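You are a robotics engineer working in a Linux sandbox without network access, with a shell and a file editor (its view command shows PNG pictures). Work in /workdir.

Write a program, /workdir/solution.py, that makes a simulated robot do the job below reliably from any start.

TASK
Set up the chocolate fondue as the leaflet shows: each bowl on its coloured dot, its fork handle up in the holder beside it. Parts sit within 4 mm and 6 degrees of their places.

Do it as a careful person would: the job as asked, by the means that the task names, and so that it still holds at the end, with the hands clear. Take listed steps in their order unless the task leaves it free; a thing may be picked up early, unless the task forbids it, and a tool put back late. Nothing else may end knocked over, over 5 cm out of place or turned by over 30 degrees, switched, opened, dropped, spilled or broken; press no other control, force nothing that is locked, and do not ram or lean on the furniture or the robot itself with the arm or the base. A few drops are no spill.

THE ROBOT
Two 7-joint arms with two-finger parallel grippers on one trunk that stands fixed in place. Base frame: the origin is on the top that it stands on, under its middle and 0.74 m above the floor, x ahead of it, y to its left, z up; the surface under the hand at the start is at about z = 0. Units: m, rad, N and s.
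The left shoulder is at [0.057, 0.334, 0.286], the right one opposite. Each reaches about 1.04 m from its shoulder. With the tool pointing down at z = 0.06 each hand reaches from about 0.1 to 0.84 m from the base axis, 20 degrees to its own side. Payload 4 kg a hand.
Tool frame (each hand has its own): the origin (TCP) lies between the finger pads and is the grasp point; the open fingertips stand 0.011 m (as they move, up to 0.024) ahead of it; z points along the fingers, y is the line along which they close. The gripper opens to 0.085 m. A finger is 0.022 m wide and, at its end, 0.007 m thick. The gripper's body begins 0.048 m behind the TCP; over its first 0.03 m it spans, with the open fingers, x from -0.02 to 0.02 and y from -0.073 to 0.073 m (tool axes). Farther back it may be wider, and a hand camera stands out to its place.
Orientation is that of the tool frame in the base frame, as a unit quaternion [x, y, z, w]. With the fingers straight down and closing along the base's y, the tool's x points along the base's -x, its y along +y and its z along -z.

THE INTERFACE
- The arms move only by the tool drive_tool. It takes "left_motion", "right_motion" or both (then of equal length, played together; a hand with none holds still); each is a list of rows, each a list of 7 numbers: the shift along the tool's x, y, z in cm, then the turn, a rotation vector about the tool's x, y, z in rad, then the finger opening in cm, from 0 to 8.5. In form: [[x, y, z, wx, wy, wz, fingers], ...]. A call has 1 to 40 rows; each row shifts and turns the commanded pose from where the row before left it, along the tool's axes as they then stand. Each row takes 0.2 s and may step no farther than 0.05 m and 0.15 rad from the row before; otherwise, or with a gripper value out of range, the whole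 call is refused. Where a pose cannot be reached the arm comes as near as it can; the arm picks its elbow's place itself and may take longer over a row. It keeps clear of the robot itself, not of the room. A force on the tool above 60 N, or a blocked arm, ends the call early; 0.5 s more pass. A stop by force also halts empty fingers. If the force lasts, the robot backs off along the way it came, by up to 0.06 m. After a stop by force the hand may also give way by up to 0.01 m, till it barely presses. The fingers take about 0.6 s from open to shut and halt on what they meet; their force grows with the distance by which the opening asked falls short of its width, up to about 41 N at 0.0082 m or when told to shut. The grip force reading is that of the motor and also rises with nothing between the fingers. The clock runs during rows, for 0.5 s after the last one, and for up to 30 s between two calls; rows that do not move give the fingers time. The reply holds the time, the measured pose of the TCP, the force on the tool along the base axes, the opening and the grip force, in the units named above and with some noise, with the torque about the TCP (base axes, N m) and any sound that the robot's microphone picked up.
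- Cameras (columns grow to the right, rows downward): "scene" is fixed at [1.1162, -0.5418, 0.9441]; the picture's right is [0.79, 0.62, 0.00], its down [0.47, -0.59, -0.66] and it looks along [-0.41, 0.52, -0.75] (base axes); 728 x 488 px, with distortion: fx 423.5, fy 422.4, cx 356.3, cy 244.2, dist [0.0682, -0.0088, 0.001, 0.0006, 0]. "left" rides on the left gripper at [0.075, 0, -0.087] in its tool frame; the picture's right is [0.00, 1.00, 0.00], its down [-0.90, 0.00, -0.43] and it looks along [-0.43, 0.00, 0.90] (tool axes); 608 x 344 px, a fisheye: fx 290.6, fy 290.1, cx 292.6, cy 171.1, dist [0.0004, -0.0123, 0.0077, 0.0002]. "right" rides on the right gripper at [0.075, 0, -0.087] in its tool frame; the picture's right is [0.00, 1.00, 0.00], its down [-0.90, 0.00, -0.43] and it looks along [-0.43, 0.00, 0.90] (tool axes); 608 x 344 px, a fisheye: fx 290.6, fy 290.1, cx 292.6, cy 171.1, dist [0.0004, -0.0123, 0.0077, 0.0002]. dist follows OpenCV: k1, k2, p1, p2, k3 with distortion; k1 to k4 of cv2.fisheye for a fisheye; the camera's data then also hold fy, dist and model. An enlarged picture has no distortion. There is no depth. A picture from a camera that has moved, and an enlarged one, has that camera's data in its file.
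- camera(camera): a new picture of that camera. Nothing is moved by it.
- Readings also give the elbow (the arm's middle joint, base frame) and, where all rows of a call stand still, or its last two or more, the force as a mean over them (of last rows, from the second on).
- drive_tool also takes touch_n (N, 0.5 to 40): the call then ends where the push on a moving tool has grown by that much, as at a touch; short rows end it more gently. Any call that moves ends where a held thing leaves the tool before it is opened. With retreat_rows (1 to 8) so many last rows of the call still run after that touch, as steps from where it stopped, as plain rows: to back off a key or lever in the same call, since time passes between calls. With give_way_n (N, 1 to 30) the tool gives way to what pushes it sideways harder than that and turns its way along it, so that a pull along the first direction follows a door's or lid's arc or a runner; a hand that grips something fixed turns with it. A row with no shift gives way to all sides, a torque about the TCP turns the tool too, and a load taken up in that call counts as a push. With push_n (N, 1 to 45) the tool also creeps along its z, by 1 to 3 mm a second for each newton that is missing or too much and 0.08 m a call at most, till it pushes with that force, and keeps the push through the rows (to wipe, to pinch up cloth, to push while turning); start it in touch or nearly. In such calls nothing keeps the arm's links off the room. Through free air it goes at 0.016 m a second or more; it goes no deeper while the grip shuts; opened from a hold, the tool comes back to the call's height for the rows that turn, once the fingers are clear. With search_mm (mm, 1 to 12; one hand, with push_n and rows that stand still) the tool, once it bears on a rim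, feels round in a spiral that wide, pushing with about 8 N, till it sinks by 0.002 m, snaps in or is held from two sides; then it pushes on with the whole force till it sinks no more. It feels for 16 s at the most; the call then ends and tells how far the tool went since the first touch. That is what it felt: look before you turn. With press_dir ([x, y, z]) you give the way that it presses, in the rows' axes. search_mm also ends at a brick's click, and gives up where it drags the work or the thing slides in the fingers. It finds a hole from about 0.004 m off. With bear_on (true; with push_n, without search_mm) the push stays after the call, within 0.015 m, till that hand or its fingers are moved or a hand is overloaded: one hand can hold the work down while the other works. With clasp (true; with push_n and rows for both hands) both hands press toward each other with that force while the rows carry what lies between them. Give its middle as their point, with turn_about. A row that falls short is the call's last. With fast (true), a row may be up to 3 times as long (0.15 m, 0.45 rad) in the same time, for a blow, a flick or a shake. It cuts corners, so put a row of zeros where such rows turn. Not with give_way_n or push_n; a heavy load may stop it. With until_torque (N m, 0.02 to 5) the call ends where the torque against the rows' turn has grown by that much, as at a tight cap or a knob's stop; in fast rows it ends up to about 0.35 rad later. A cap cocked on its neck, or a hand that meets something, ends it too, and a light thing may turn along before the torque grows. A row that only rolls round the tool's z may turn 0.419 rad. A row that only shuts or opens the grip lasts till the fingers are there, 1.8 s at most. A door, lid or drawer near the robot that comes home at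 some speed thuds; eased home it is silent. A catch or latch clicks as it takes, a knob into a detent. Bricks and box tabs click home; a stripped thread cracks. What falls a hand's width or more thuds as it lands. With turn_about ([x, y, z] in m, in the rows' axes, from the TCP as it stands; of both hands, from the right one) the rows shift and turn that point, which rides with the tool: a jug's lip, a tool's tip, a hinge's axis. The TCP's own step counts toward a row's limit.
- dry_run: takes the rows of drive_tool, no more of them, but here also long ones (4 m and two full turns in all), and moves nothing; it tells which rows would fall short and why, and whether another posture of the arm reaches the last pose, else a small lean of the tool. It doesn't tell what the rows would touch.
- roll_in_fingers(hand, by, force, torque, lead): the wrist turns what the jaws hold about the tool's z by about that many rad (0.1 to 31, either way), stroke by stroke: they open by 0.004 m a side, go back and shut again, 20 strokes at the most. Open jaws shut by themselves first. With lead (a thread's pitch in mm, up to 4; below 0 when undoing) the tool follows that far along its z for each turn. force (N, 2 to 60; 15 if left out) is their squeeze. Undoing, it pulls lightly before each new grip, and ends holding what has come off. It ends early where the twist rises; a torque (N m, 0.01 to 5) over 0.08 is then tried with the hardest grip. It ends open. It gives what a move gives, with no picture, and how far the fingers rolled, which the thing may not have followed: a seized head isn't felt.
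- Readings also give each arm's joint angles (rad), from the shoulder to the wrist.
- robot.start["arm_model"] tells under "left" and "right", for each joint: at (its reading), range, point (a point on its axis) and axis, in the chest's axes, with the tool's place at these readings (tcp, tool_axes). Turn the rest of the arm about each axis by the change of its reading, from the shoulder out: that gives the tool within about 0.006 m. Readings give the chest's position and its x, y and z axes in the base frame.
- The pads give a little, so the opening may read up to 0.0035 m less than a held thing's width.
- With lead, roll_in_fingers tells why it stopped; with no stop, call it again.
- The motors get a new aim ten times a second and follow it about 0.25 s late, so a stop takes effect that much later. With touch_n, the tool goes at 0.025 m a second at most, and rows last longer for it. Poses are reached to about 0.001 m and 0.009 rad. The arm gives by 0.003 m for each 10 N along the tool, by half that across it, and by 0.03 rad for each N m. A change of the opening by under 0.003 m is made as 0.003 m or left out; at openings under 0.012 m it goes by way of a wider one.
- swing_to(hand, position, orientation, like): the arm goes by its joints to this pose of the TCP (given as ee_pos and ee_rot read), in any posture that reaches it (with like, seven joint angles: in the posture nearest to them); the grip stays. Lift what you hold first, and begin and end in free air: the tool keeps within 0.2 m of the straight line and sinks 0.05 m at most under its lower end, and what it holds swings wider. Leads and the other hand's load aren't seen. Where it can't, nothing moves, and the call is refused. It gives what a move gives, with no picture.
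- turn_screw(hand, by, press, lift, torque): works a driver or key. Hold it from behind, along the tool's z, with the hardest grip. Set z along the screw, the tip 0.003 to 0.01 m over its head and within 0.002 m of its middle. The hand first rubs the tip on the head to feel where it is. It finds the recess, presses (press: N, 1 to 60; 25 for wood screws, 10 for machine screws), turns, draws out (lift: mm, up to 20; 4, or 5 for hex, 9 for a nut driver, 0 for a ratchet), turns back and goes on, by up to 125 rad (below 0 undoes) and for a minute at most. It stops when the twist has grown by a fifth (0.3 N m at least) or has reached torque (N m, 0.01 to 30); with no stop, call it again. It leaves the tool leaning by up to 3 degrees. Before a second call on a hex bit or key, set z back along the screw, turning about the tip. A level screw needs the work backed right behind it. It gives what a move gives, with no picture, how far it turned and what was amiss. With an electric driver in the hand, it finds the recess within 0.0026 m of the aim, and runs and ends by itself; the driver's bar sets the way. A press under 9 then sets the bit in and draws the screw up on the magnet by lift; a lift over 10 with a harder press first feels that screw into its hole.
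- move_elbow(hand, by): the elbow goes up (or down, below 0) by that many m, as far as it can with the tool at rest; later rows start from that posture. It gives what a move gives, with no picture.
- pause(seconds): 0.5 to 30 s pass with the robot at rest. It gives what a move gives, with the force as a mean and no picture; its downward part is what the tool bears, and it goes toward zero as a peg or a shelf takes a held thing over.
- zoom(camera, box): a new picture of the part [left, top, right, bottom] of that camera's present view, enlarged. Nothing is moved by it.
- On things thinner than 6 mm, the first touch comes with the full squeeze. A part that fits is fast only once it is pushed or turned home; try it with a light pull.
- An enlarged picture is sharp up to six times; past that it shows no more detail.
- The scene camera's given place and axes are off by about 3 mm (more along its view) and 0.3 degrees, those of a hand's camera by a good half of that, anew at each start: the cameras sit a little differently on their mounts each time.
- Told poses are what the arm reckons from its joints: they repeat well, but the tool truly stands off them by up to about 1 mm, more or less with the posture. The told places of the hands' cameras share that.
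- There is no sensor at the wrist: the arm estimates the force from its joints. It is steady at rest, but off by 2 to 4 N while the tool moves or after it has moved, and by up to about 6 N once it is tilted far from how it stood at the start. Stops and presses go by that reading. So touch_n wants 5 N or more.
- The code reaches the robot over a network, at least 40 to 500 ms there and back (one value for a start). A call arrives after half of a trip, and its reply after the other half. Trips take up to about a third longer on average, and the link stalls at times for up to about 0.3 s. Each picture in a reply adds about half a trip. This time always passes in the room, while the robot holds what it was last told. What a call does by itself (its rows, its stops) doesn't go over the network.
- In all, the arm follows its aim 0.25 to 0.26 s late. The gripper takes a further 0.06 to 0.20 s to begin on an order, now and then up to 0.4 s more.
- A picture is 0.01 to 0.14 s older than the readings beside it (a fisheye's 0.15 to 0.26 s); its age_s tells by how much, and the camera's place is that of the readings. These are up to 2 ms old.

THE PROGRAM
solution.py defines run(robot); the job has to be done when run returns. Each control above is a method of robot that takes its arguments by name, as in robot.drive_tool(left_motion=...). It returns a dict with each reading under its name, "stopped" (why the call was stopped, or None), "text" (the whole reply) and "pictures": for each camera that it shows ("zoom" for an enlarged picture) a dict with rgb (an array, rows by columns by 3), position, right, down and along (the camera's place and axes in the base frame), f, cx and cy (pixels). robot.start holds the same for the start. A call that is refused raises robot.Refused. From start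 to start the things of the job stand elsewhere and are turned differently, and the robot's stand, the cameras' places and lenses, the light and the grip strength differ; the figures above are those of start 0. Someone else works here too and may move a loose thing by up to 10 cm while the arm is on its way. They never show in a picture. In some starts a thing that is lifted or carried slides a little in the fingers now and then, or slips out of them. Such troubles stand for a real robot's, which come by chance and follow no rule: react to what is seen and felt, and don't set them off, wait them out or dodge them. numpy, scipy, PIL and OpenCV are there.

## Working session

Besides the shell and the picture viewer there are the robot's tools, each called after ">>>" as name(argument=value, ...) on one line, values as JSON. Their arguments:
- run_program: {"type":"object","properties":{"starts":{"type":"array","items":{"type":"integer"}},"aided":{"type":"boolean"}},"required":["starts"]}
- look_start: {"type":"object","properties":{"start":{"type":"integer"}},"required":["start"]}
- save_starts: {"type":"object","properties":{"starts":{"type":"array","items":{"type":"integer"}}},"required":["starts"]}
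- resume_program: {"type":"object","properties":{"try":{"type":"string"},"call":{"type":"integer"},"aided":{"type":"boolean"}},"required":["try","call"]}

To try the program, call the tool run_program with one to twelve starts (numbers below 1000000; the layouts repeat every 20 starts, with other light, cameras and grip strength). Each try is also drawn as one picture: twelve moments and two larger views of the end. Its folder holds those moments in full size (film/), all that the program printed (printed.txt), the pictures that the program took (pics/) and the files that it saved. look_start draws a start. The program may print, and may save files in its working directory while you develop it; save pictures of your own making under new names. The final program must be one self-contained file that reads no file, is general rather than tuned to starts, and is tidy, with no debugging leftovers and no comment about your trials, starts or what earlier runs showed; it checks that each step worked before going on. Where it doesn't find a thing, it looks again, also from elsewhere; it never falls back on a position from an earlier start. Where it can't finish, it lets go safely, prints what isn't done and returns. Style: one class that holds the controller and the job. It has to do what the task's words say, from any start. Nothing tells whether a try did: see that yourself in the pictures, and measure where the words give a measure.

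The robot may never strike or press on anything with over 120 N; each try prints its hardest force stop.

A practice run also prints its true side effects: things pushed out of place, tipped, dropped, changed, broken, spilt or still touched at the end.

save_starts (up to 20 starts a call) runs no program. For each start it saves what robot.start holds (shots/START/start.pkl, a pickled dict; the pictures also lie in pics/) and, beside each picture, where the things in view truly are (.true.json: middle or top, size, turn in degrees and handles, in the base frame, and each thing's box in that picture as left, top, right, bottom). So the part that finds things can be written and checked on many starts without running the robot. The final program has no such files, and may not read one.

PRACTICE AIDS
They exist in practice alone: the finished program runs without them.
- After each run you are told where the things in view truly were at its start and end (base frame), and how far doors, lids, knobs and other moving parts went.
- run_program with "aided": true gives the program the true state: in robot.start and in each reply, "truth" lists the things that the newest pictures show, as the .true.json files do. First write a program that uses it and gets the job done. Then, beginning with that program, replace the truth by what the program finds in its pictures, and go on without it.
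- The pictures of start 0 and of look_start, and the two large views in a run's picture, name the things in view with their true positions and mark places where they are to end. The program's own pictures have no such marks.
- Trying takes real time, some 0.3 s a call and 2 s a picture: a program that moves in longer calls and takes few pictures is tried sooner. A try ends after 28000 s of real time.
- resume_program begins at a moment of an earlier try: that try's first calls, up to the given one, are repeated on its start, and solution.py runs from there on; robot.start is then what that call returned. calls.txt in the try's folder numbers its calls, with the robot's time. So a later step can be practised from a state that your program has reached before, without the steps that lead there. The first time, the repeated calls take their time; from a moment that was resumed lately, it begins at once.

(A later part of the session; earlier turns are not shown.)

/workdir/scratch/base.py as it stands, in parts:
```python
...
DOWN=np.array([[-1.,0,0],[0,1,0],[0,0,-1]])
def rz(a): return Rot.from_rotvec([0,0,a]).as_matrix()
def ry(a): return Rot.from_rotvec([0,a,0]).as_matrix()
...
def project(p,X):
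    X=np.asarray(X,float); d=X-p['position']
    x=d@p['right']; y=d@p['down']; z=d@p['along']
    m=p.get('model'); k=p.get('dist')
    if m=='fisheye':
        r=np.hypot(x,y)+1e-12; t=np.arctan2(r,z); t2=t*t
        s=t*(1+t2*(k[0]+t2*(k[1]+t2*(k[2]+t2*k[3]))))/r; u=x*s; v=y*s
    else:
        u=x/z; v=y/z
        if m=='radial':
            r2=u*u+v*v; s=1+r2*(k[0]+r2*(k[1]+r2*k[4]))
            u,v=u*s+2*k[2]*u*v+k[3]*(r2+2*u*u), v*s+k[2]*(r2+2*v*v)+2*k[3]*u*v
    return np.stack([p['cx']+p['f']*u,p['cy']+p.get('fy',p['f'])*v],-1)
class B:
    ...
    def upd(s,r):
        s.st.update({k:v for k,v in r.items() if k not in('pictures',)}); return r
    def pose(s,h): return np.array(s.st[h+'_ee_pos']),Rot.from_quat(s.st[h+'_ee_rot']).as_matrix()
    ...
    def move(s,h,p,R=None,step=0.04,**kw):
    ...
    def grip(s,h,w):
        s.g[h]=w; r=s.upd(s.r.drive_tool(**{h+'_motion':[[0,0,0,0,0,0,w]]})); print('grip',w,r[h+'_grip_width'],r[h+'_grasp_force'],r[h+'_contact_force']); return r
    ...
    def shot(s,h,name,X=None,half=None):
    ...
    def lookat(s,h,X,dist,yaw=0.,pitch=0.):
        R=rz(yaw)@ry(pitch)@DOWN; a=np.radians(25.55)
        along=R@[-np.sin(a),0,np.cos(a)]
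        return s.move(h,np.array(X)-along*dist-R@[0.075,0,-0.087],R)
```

View /workdir/scratch/a.png

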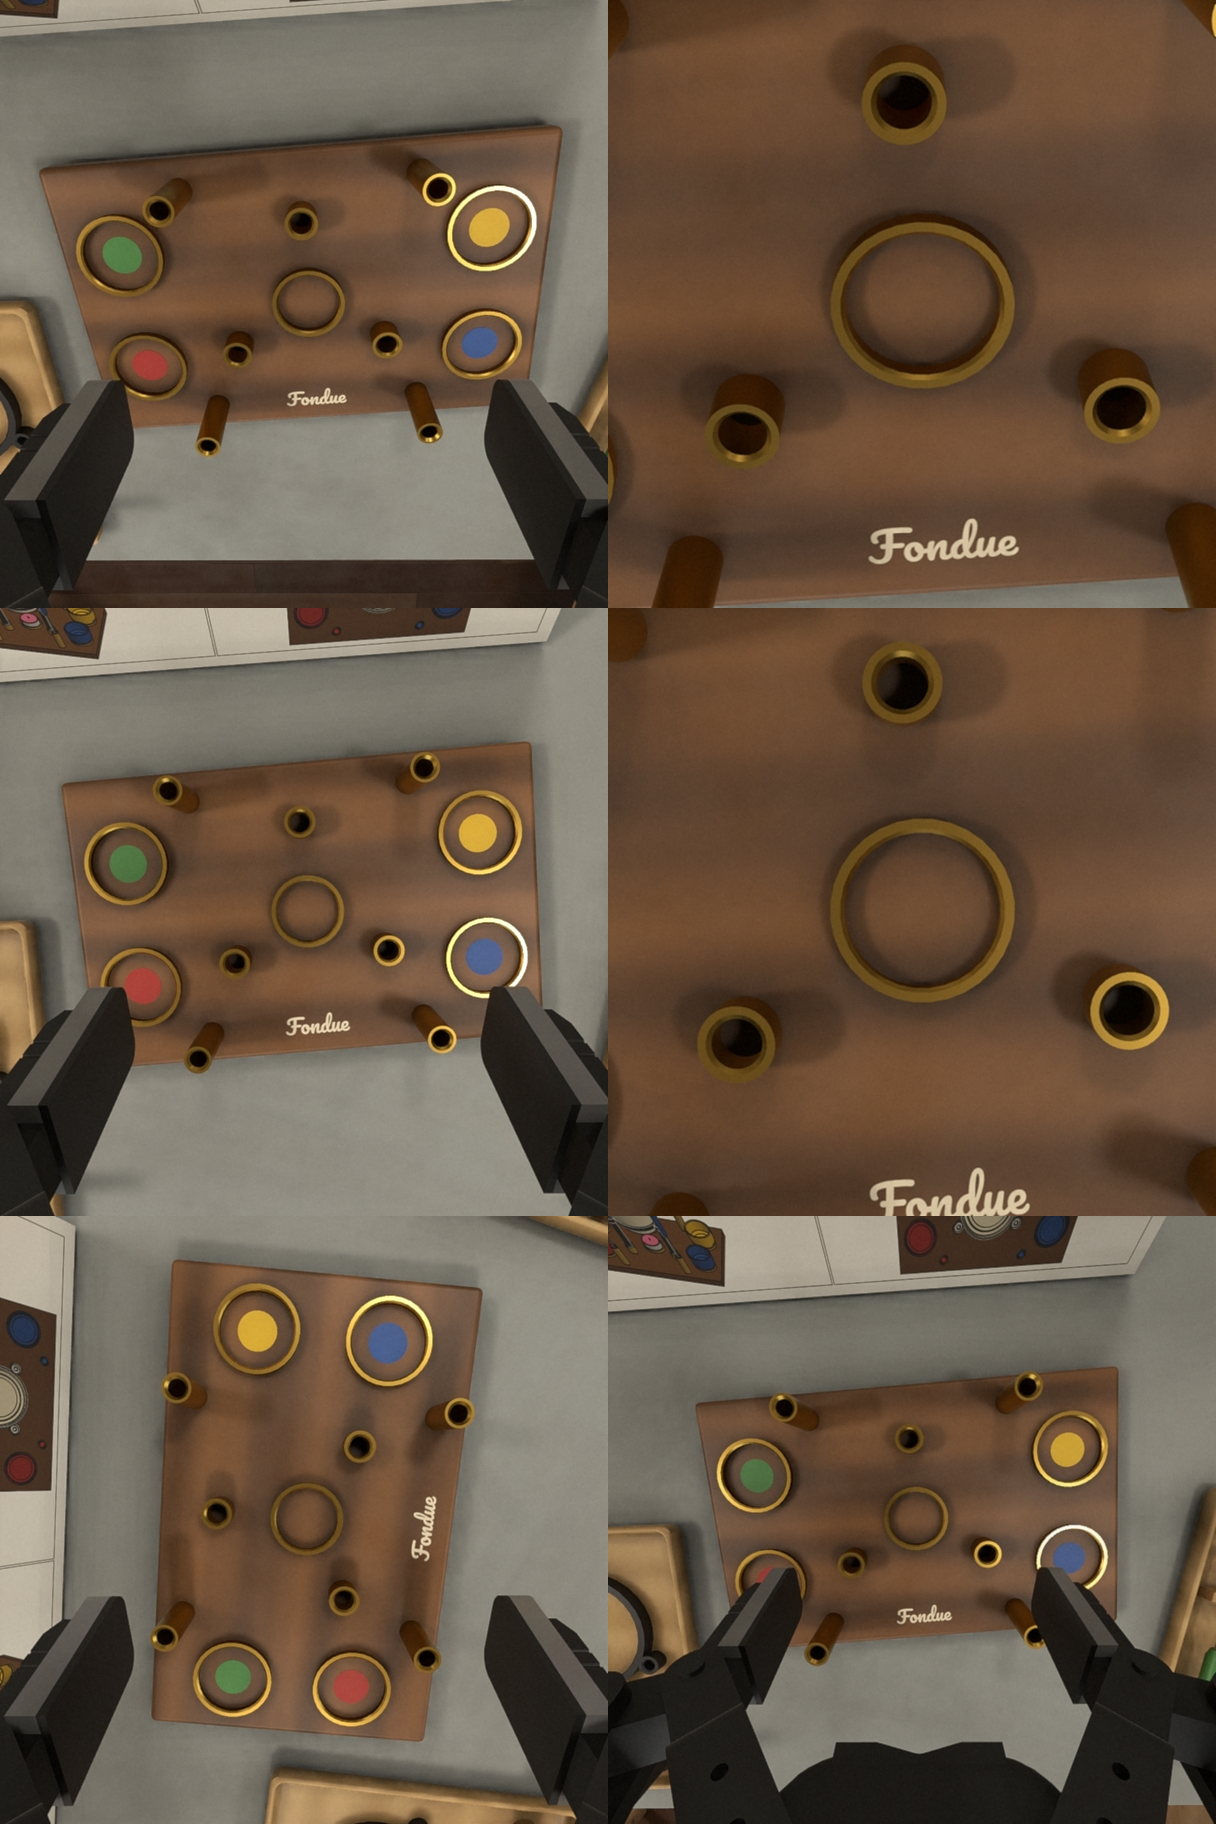

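View /workdir/scratch/b.png

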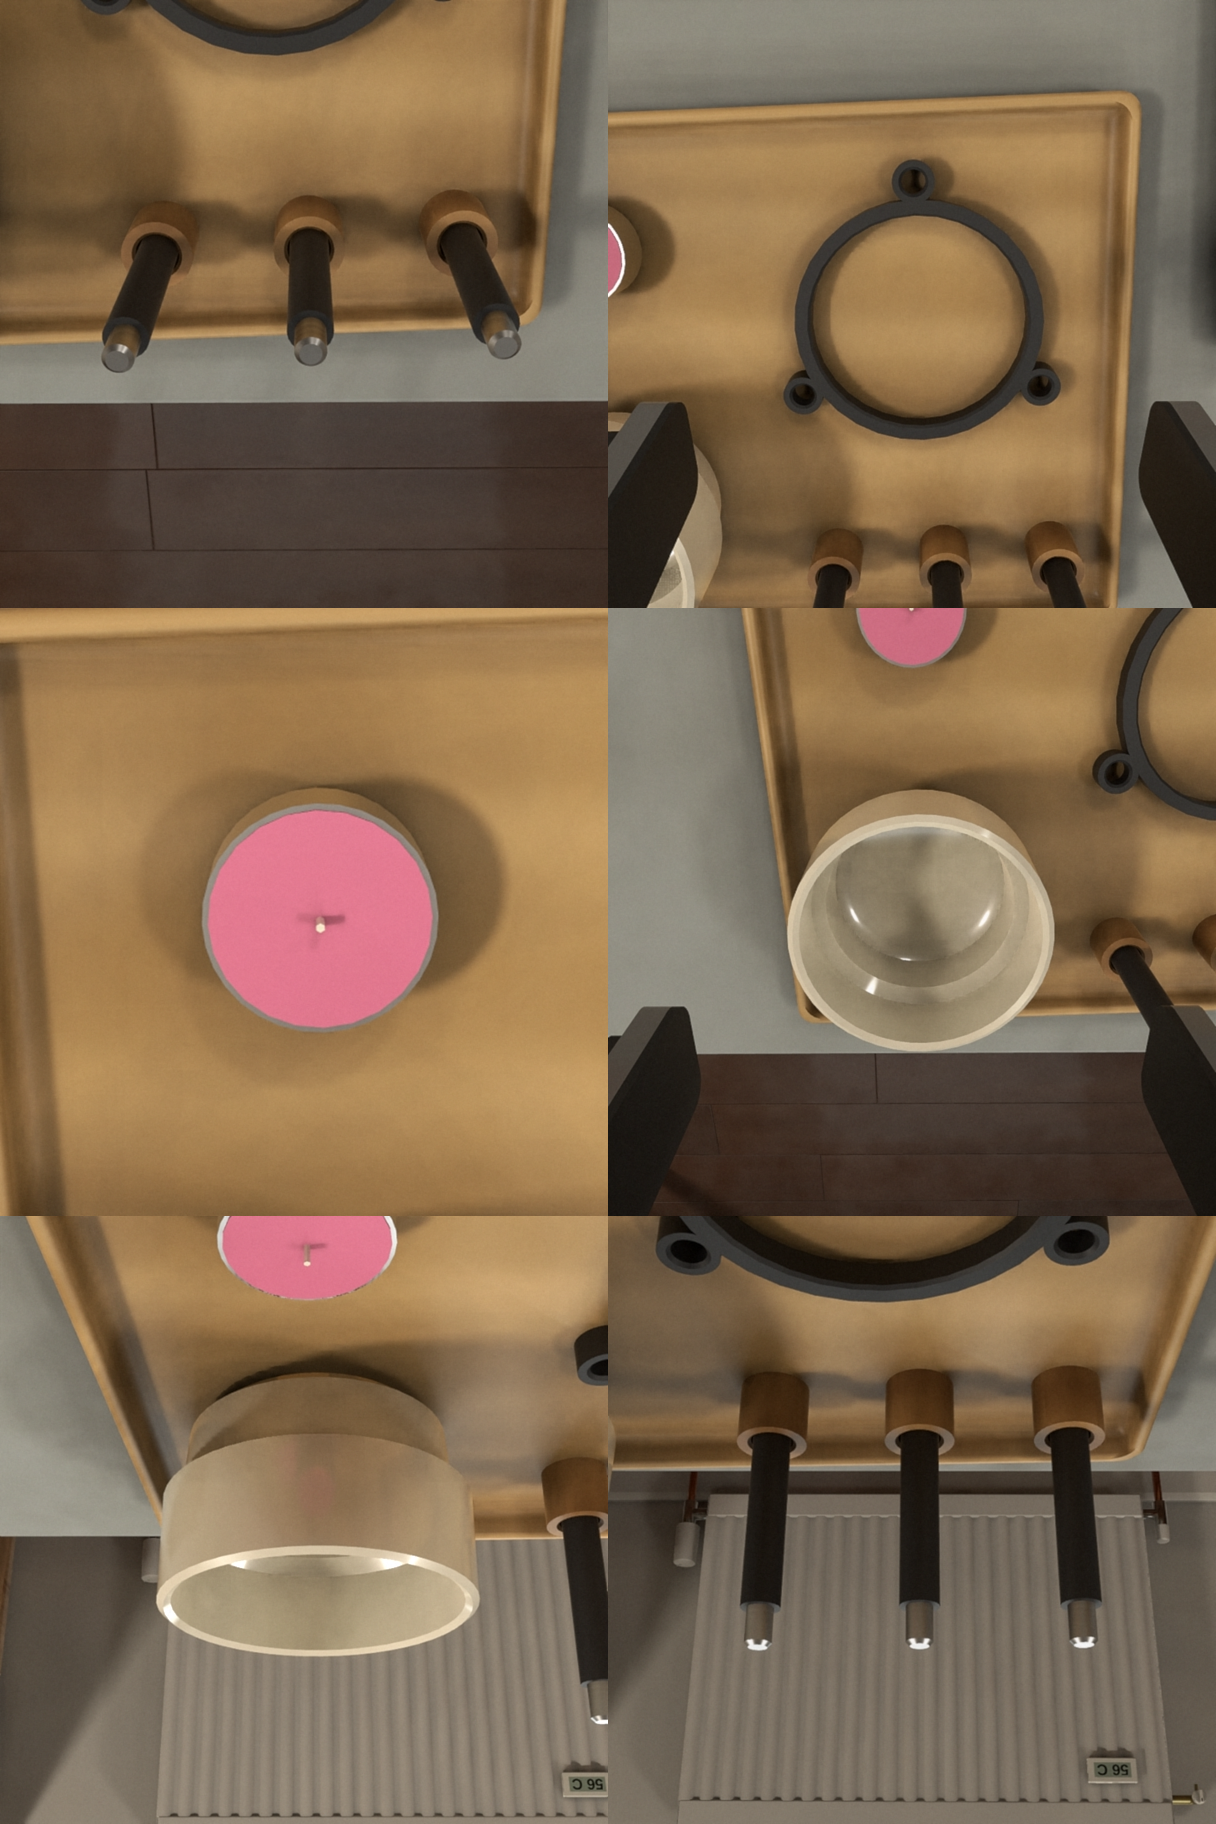

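View /workdir/scratch/c.png

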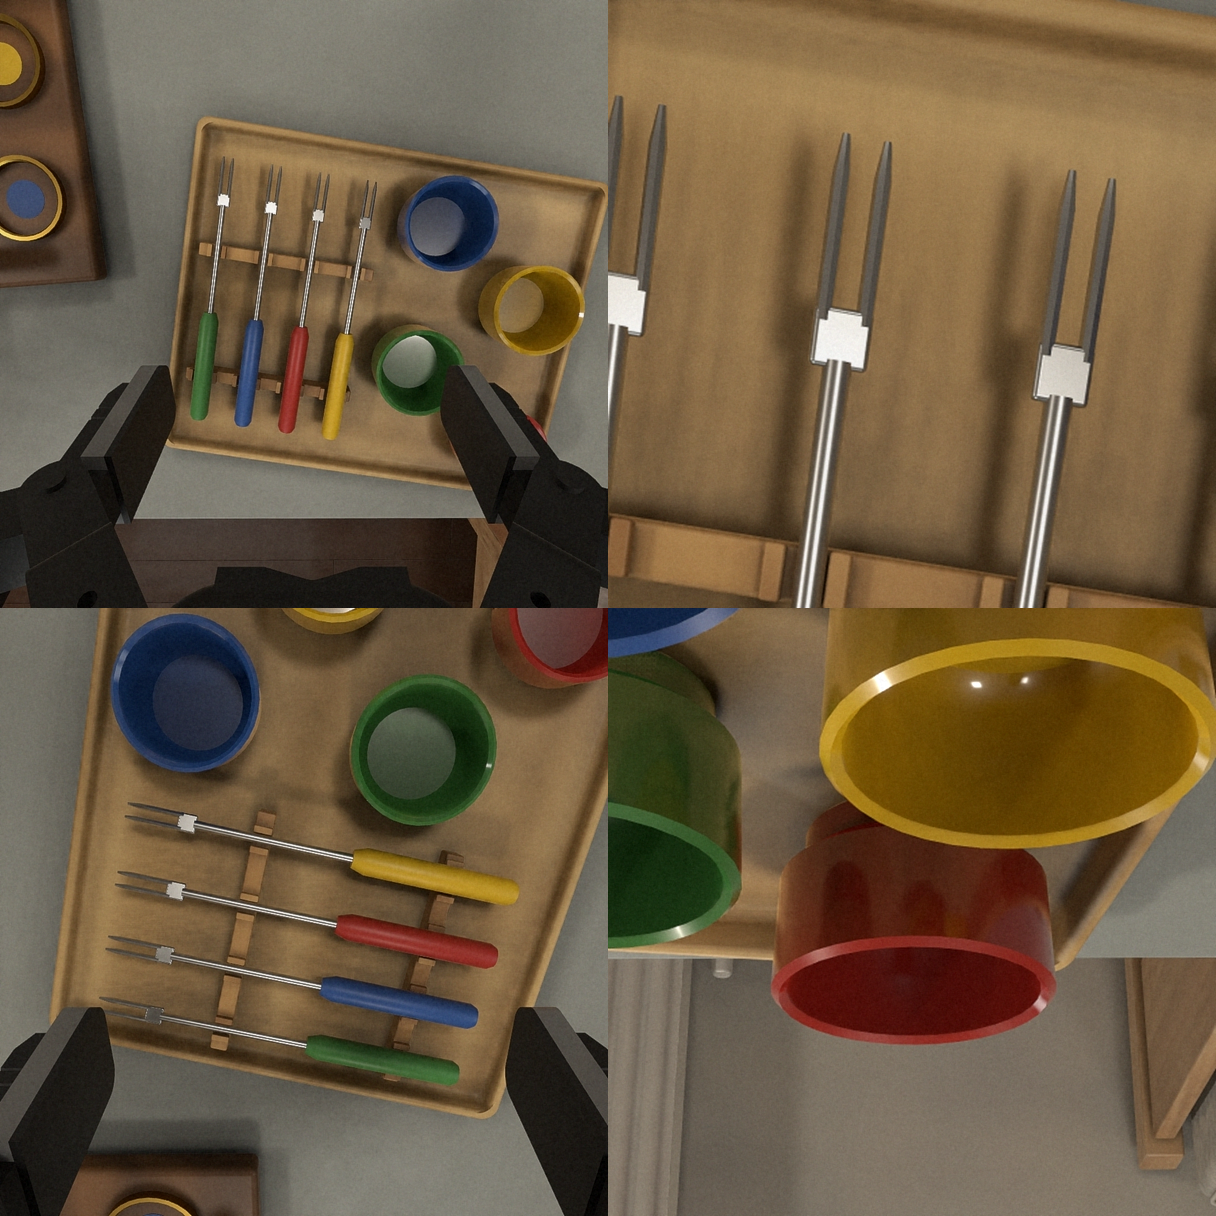

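```bash
cd /workdir; cat > scratch/meas.py <<'E'
import sys; sys.path.insert(0,'/workdir/scratch')
from base import *
from scipy.optimize import least_squares
from scipy.ndimage import map_coordinates, gaussian_filter
def load(run): return {p['name']:p for p in pickle.load(open(f'/workdir/runs/{run}/shots.pkl','rb'))}
def ray(p,uv):
    uv=np.asarray(uv,float); d=((uv[...,0:1]-p['cx'])/p['f'])*p['right']+((uv[...,1:2]-p['cy'])/p['f'])*p['down']+p['along']; return d
def onz(p,uv,z):
    d=ray(p,uv); return p['position']+d*((z-p['position'][2])/d[...,2:3])
def tri(obs):
    A=np.zeros((3,3));b=np.zeros(3)
    for p,uv in obs:
        d=ray(p,uv);d/=np.linalg.norm(d);M=np.eye(3)-np.outer(d,d);A+=M;b+=M@p['position']
    return np.linalg.solve(A,b)
def fix(p,c):
    q=dict(p); A=np.stack([p['right'],p['down'],p['along']],1); q['position']=p['position']+A@c[:3]; A=A@Rot.from_rotvec(c[3:]).as_matrix()
    q['right'],q['down'],q['along']=A.T; return q
def sheet(ims,out,cols=2):
    ims=[Image.fromarray(i) for i in ims]; w=max(i.width for i in ims);h=max(i.height for i in ims)
    W=Image.new('RGB',(w*cols,h*((len(ims)+cols-1)//cols)))
    for i,m in enumerate(ims): W.paste(m,(w*(i%cols),h*(i//cols)))
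    W.save(out)
def circ(c,r,n=48):
    t=np.arange(n)*2*np.pi/n; return np.asarray(c)+r*np.stack([np.cos(t),np.sin(t),0*t],1)
def edges(p,X,w):
    u=project(p,X); t=np.roll(u,-1,0)-np.roll(u,1,0); t/=np.linalg.norm(t,axis=1,keepdims=True); n=np.stack([t[:,1],-t[:,0]],1)
    if 'sm' not in p: p['sm']=gaussian_filter(np.log(p['rgb']+12.),(0.7,0.7,0))
    s=np.arange(-w-.25,w+.26,.25); P=u[:,None]+s[None,:,None]*n[:,None]
    v=np.stack([map_coordinates(p['sm'][...,k],[P[...,1],P[...,0]],order=1,mode='nearest') for k in range(3)],-1)
    v=np.exp(v); g=np.linalg.norm(v[:,4:]-v[:,:-4],axis=2); s=s[2:-2]; k=g.argmax(1); ok=(k>0)&(k<g.shape[1]-1)&(g.max(1)>4)&(u.min(1)>4)&(u.max(1)<603)
    k=np.clip(k,1,g.shape[1]-2); i=np.arange(len(k)); a,b,c=g[i,k-1],g[i,k],g[i,k+1]; d=s[k]+.25*.5*(a-c)/np.minimum(a-2*b+c,-1e-6)
    return u+d[:,None]*n,n,ok
E
python3 - <<'E'
import sys; sys.path.insert(0,'/workdir/scratch')
from meas import *
S=load('003_start0')
b0,b1,b2=S['b0'],S['b1'],S['b2']
pts=dict(green=[(122,255),(128,255),(233,461)],red=[(149,367),(142,379),(351,470)],yellow=[(489,227),(478,225),(257,115)],blue=[(479,342),(484,348),(388,127)],
 hg=[(160,211),(168,183),(166,420)],hr=[(209,445),(198,451),(427,442)],hy=[(438,189),(425,159),(177,172)],hb=[(429,431),(441,430),(459,197)],
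 s0=[(301,223),(299,213),(217,297)],s1=[(238,353),(234,354),(344,384)],s2=[(387,343),(389,342),(359,231)],c=[(308,304),(307,303),(307,302)])
P={k:tri(list(zip([b0,b1,b2],v))) for k,v in pts.items()}
for k,v in P.items(): print(k,np.round(v*1000,1),np.round(rz(-np.radians(4)).dot(v-[*P['c'][:2],0])*1000,1))
pickle.dump(P,open('scratch/P.pkl','wb'))
E
```

```text
green [ 518.8 -122.    12.3] [ -39.9 -114.8   12.3]
red [ 600.5 -115.1   13.6] [  42.2 -113.6   13.6]
yellow [500.3 106.3  11.9] [-42.5 114.2  11.9]
blue [582.  113.1  10.6] [ 39.6 115.3  10.6]
hg [479.2 -82.3  55.4] [-76.6 -72.4  55.4]
hr [633.9 -69.6  55.4] [ 78.6 -70.5  55.4]
hy [467.2  60.2  56.9] [-78.6  70.5  56.9]
hb [622.5  73.   55. ] [77.1 72.5 55. ]
s0 [493.7  -9.4  26.1] [-57.   -0.8  26.1]
s1 [582.5 -51.6  25.1] [ 28.6 -49.   25.1]
s2 [574.5  46.6  25.8] [27.5 49.5 25.8]
c [550.6  -4.7  16.1] [ 0.   0.  16.1]
```

```bash
cd /workdir; cat > scratch/ba.py <<'E'
import sys; sys.path.insert(0,'/workdir/scratch')
from meas import *
S=load('003_start0'); P=pickle.load(open('scratch/P.pkl','rb'))
views=[S[n] for n in ['b0','bz0','b1','bz1','b2','bz2','b3','bz3','b4','bz4']]
keys=list(P)
cls=dict(dot=(['green','red','yellow','blue'],.0125,.012),hold=(['hg','hr','hy','hb'],.0085,.056),holdin=(['hg','hr','hy','hb'],.005,.054),sock=(['s0','s1','s2'],.01,.026),sockin=(['s0','s1','s2'],.0065,.024),cen=(['c'],.0232,.017),seat=(['green','red','yellow','blue'],.026,.017))
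cn=list(cls)
x=np.r_[np.zeros(6),np.concatenate([P[k][:2] for k in keys]),np.concatenate([cls[c][1:] for c in cn])]
def model(x):
    out=[]
    for j,c in enumerate(cn):
        r,z=x[6+2*len(keys)+2*j:][:2]
        for k in cls[c][0]:
            i=keys.index(k); out.append((c,circ([*x[6+2*i:8+2*i],z],r)))
    return out
for it,w in enumerate([4,3,3,2,2,1.5,1.5]):
    obs=[]
    for p in views:
        q=fix(p,x[:6]); ww=w*(1.6 if p['f']>900 else 1)
        obs.append([edges(q,X,ww) for c,X in model(x)]); p['sm']=q['sm']
    def res(x):
        M=model(x); r=[]
        for p,o in zip(views,obs):
            q=fix(p,x[:6])
            for (c,X),(u,n,ok) in zip(M,o): r.append((((project(q,X)-u)*n).sum(1))[ok])
        return np.concatenate(r)
    s=least_squares(res,x,loss='cauchy',f_scale=0.5,x_scale=1e-3,max_nfev=12); x=s.x; print(w,np.median(abs(s.fun)))
print('cam',np.round(x[:6]*1000,2))
c=x[6+2*keys.index('c'):][:2]; g=lambda k:x[6+2*keys.index(k):][:2]
d=g('yellow')+g('blue')-g('green')-g('red'); yaw=np.arctan2(-d[0],d[1]); print('c',c,np.degrees(yaw))
for k in keys: print(k,np.round(rz(-yaw)[:2,:2]@(g(k)-c)*1000,2))
for j,cc in enumerate(cn): print(cc,np.round(x[6+2*len(keys)+2*j:][:2]*1000,2))
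np.save('scratch/camfix_r0.npy',x[:6])
ims=[]
for n in ['bz0','b2']:
    p=S[n]; q=fix(p,x[:6]); im=cv2.resize(p['rgb'],None,fx=1.5,fy=1.5,interpolation=cv2.INTER_CUBIC)
    for cc,X in model(x):
        for u in project(q,X): cv2.circle(im,tuple(np.round((u+.5)*1.5-.5).astype(int)),0,(0,255,255),-1)
    ims.append(im)
sheet(ims,'scratch/a.png')
E
python3 scratch/ba.py
```

```text
4 0.5557510830452504
3 0.44034149807713047
3 0.42001454693119755
2 0.3586299320009466
2 0.3530057249759011
1.5 0.3144953638972111
1.5 0.30910325522253324
cam [-0.76  2.98  2.58  4.86 -1.64  3.98]
c [ 0.5499761  -0.00582531] 4.425897068905572
green [ -39.93 -111.76]
red [  40.07 -111.68]
yellow [-39.97 112.39]
blue [ 40.11 112.19]
hg [-75.66 -69.68]
hr [ 75.86 -69.65]
hy [-75.74  69.9 ]
hb [75.91 69.69]
s0 [-55.35  -0.07]
s1 [ 27.66 -47.94]
s2 [27.74 47.89]
c [0. 0.]
dot [11.95 16.67]
hold [ 6.39 62.41]
holdin [ 5.14 59.88]
sock [ 9.47 32.93]
sockin [ 6.31 31.23]
cen [22.89 22.87]
seat [25.96 21.37]
```

View /workdir/scratch/a.png

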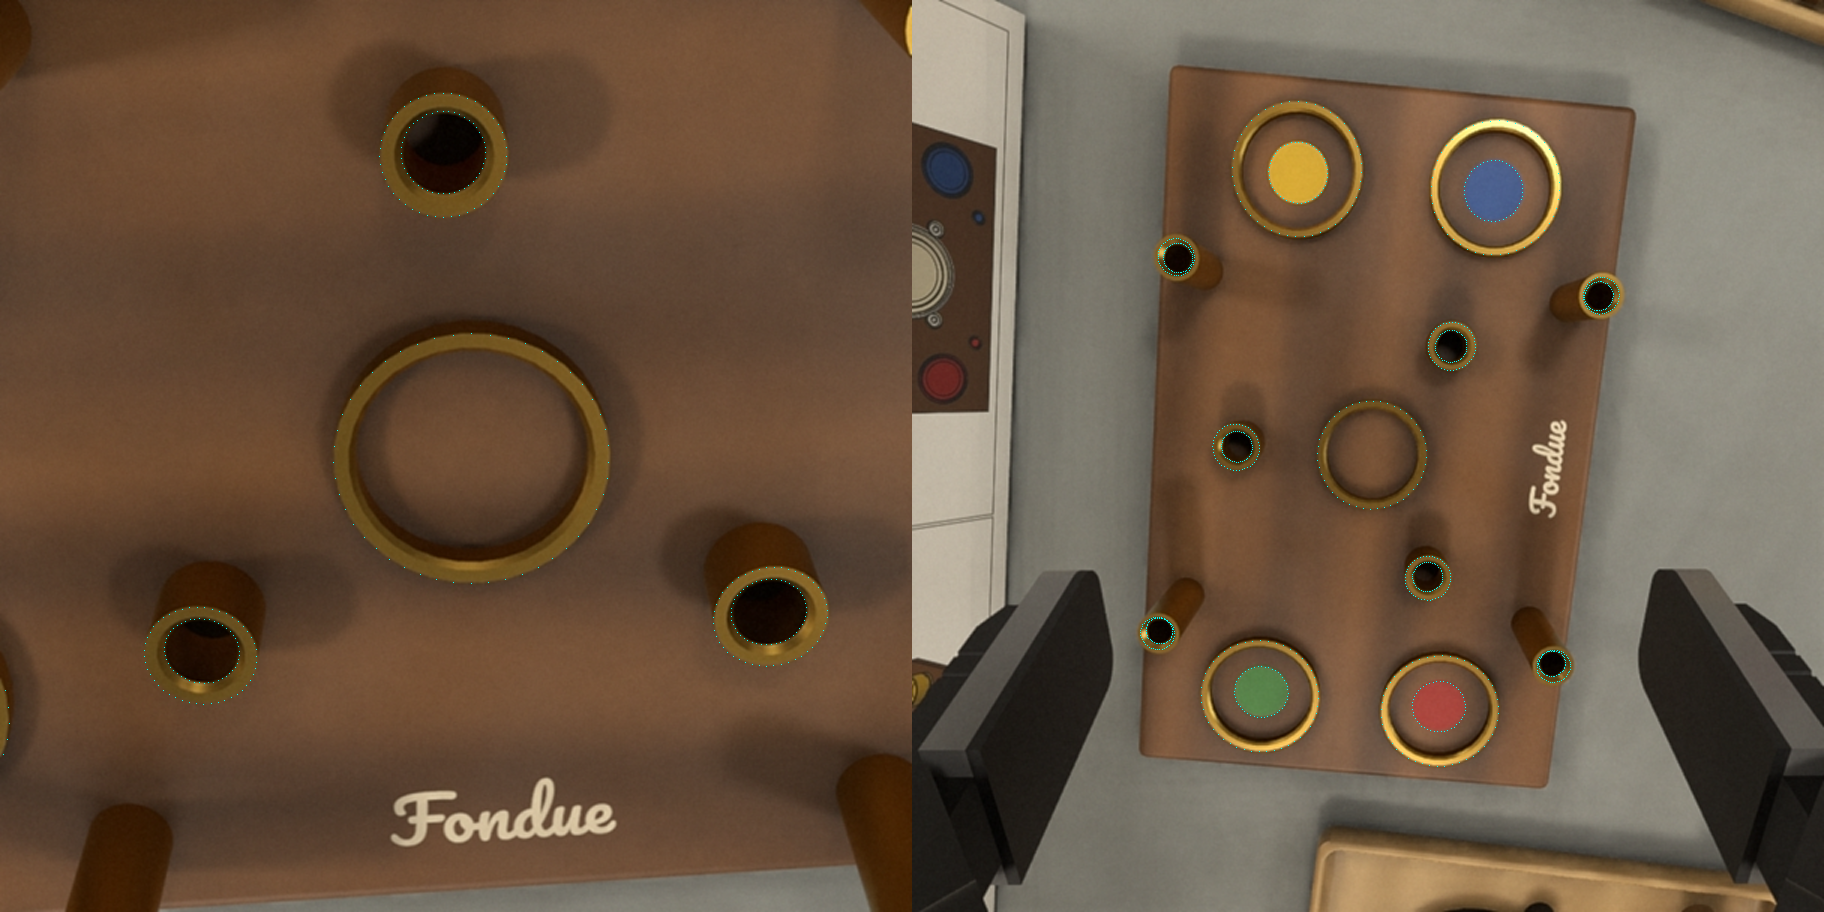

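```bash
cd /workdir; cat > scratch/m2.py <<'E'
import sys; sys.path.insert(0,'/workdir/scratch')
from meas import *
S=load('003_start0'); c=np.load('scratch/camfix_r0.npy')
F={k:fix(p,c) if p['cam']=='right' else p for k,p in S.items()}
def ortho(p,o,ex,ey,n,s):
    g=(np.arange(n)-(n-1)/2)*s; X=np.array(o)+g[None,:,None]*np.array(ex)+g[:,None,None]*np.array(ey); u=project(p,X).astype('f4')
    return cv2.remap(p['rgb'],u[...,0],u[...,1],cv2.INTER_CUBIC)
def grid(im,s,step=.005):
    im=im.copy(); n=im.shape[0]; m=(n-1)/2
    for k in range(-30,31):
        x=int(round(m+k*step/s))
        if 0<=x<n:
            col=(0,255,255) if k%2==0 else (0,120,255)
            im[::6,x]=col; im[x,::6]=col
    return im
def fitc(views,x,spec,ws=(6,4,3,2,2)):
    for w in ws:
        obs=[[edges(p,X,w) for X in spec(x)] for p in views]
        f=lambda x:np.concatenate([((project(p,X)-u)*n).sum(1)[ok] for p,o in zip(views,obs) for X,(u,n,ok) in zip(spec(x),o)])
        s=least_squares(f,x,loss='cauchy',f_scale=.5,x_scale=1e-3); x=s.x
    print(np.round(x*1000,2),np.median(abs(s.fun))); return x
print('tea',tri([(F['tea0'],(320,319)),(F['pot1'],(307,48))]))
x=fitc([F['tea0'],F['pot1'],F['pot0'],F['ring0']],np.array([.614,-.3985,.0175,.018]),lambda x:[circ(x[:3],x[3])],(10,6,4,3,2))
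print('pot'); x=fitc([F['pot0'],F['pot1']],np.array([.721,-.396,.066,.047,.0435]),lambda x:[circ(x[:3],x[3]),circ(x[:3],x[4])])
pot=x
for a,b in [((118,355),(150,429)),((311,352),(311,429)),((504,343),(475,426))]: print('leg',tri([(F['legs0'],a),(F['legs1'],b)]))
leg=tri([(F['legs0'],(311,352)),(F['legs1'],(311,429))])
ims=[grid(ortho(F['ring0'],[.635,-.271,.014],[0,1,0],[1,0,0],700,.0002),.0002),
 grid(ortho(F['legs1'],[leg[0],leg[1],.05],[0,1,0],[0,0,-1],700,.00015),.00015),
 grid(ortho(F['pot1'],[pot[0],pot[1],.035],[0,1,0],[0,0,-1],700,.00015),.00015),
 grid(ortho(F['fork0'],[.65,.285,.023],[.139,.99,0],[.99,-.139,0],700,.0003),.0003,.01)]
sheet(ims,'scratch/a.png')
E
python3 scratch/m2.py
```

```text
tea [ 0.61434022 -0.39825424  0.02649862]
[ 614.79 -398.28   18.7    18.6 ] 0.39045696200293767
pot
[ 720.82 -395.21   64.88   46.66   42.61] 0.2607007997790094
leg [ 0.75038544 -0.306155    0.09034794]
leg [ 0.74975819 -0.25951968  0.09048675]
leg [ 0.74773998 -0.21277961  0.09014753]
```

View /workdir/scratch/a.png

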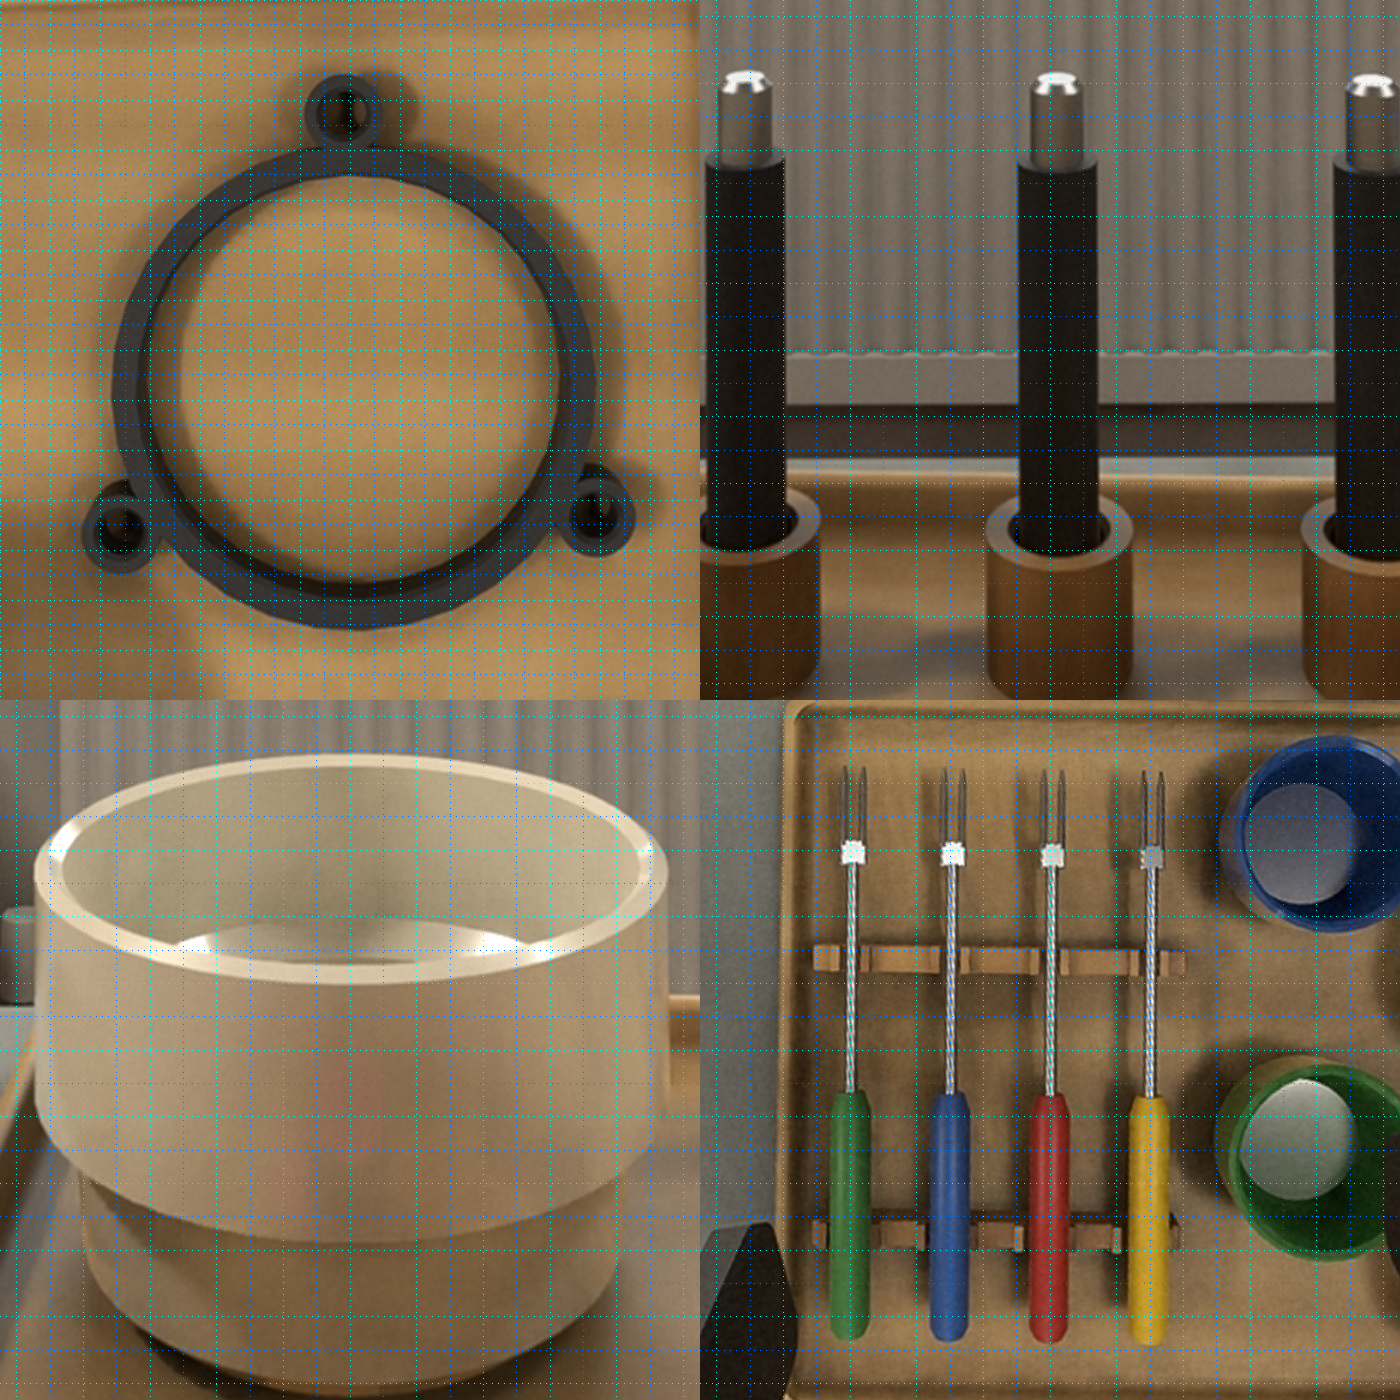

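```bash
cd /workdir
cat scratch/base.py > solution.py; cat >> solution.py <<'E'
def run(robot):
    b=B(robot); h='right'
    def tr(names):
        r=robot.camera(camera='scene')
        for t in r['truth']:
            if any(n in t['name'] for n in names): print('   TRUE',t['name'],t['centre'],t['yaw'],t['tilt'],t['foot_top_z'])
    def swing(h,p,R,like=None):
        kw={} if like is None else dict(like=like)
        r=b.upd(robot.swing_to(hand=h,position=list(map(float,p)),orientation=Rot.from_matrix(R).as_quat().tolist(),**kw)); print('swing',r['time_s'],r[h+'_ee_pos'],r[h+'_joint angles'],r['text'][-200:] if 'first' not in b.st else ''); b.st['first']=1
    def zb(h,name,box):
        r=robot.zoom(camera=h,box=box); p=dict(r['pictures']['zoom']); p.update(name=name,cam=h,tool=b.pose(h),left=b.pose('left'),right_=b.pose('right'),w=b.st[h+'_grip_width'],truth=r.get('truth')); b.shots.append(p); Image.fromarray(p['rgb']).save(name+'.png'); pickle.dump(b.shots,open('shots.pkl','wb'))
    C=np.array([.5500,-.0058,0]); Y=rz(np.radians(4.43)); W=lambda x,y,z:C+Y@[x,y,z]
    b.move('left',[0.55,0.35,0.22],DOWN)
    b.lookat(h,[0.55,0.35,0.33],0.55,np.pi/2-0.3,-1.05) if False else None
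    R=rz(np.pi/2)@ry(-1.12)@DOWN
    swing(h,[0.55,-0.1,0.3],R)
    zb(h,'g0',[130,0,460,330]); b.grip('left',1.2); zb(h,'g1',[130,0,460,330])
    b.move('left',[0.55,0.35,0.22],rz(-np.pi/2)@DOWN); zb(h,'g2',[130,0,460,330]); b.grip('left',8.5); zb(h,'g3',[130,0,460,330])
    swing(h,[0.6,-0.35,0.25],DOWN,[0,0.7,0,1.2,0,1.2,1.6])
    full=[121,0,465,344]
    # tealight
    b.g[h]=5.2; b.move(h,[.6145,-.3983,.08],DOWN); b.move(h,[.6145,-.3983,.034],DOWN,step=0.015); b.grip(h,3.2)
    b.move(h,[.6145,-.3983,.12],DOWN); zb(h,'tea_in',full)
    b.move(h,W(0,0,.12),DOWN); b.move(h,W(0,0,.062),DOWN);b.move(h,W(0,0,.062),DOWN); zb(h,'tea_above',full)
    r=b.move(h,W(0,0,.040),DOWN,step=0.002,touch_n=6); print(r['text']); b.grip(h,4.8); b.move(h,W(0,0,.2),DOWN); tr(['tealight'])
    # legs
    for i,(L,a) in enumerate([((.7504,-.3062),180),((.7495,-.2595),-60),((.7477,-.2128),60)]):
        b.g[h]=3.0; b.move(h,[*L,.15],DOWN); zb(h,f'leg_pre{i}',full); b.move(h,[*L,.13],DOWN); b.move(h,[*L,.08],DOWN,step=0.015); b.move(h,[*L,.08],DOWN); b.grip(h,0)
        b.move(h,[*L,.12],DOWN,step=0.01); b.move(h,[*L,.21],DOWN); s=.0554*np.cos(np.radians(a)),.0554*np.sin(np.radians(a))
        b.move(h,W(*s,.21),DOWN); b.move(h,W(*s,.118),DOWN); b.move(h,W(*s,.118),DOWN); zb(h,f'leg_above{i}',[221,100,365,244])
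        r=b.move(h,W(*s,.085),DOWN,step=0.003,touch_n=8); b.grip(h,3.0); b.move(h,W(*s,.2),DOWN)
    tr(['leg'])
    # ring: wall opposite the near eye is free; take the wall between two eyes
    rc=np.array([.6354,-.2703,0]); ya=np.radians(2.2)
    off=lambda yaw:rz(yaw)@[0,-.0453,0]
    gy=ya+np.radians(-30)
    R=rz(gy)@DOWN; b.g[h]=2.5; b.move(h,rc+off(gy)+[0,0,.2],R); b.move(h,rc+off(gy)+[0,0,.06],R); b.move(h,rc+off(gy)+[0,0,.0295],R,step=.01); b.move(h,rc+off(gy)+[0,0,.0295],R); b.grip(h,0)
    b.move(h,rc+off(gy)+[0,0,.17],R); zb(h,'ring_in',[100,0,500,344]); zb(h,'ring_in2',[220,0,564,344]); tr(['ring'])
    py=np.radians(4.43-30); R=rz(py)@DOWN
    b.move(h,C+off(py)+[0,0,.17],R); b.move(h,C+off(py)+[0,0,.138],R); b.move(h,C+off(py)+[0,0,.138],R); zb(h,'ring_above',[220,0,564,344])
    b.move(h,C+off(py)+[0,0,.11],R,step=.003,touch_n=8); b.grip(h,2.0); b.move(h,C+off(py)+[0,0,.22],R); tr(['ring','leg'])
    # pot
    pc=np.array([.7208,-.3952,0]); o=np.array([0,-.045,0]); b.g[h]=2.5
    b.move(h,pc+o+[0,0,.2],DOWN); b.move(h,pc+o+[0,0,.1],DOWN); b.move(h,pc+o+[0,0,.064],DOWN,step=.01); b.move(h,pc+o+[0,0,.064],DOWN); b.grip(h,0)
    b.move(h,pc+o+[0,0,.2],DOWN); zb(h,'pot_in',[220,0,564,344]); tr(['fondue pot']); print(robot.pause(seconds=1)[h+'_contact_force'])
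    b.move(h,C+o+[0,0,.2],DOWN); b.move(h,C+o+[0,0,.174],DOWN); b.move(h,C+o+[0,0,.174],DOWN); zb(h,'pot_above',[220,0,564,344]); b.shot('scene','pot_scene',C+[0,0,.1],.15)
    b.move(h,C+o+[0,0,.125],DOWN,step=.003,touch_n=8); b.grip(h,2.0); b.move(h,C+o+[0,0,.25],DOWN); tr(['ring','leg','fondue pot'])
    b.move(h,[.5,-.35,.3],DOWN);b.shot('scene','end',C+[0,0,.08],.2)
E
```

```text
(no output)
```

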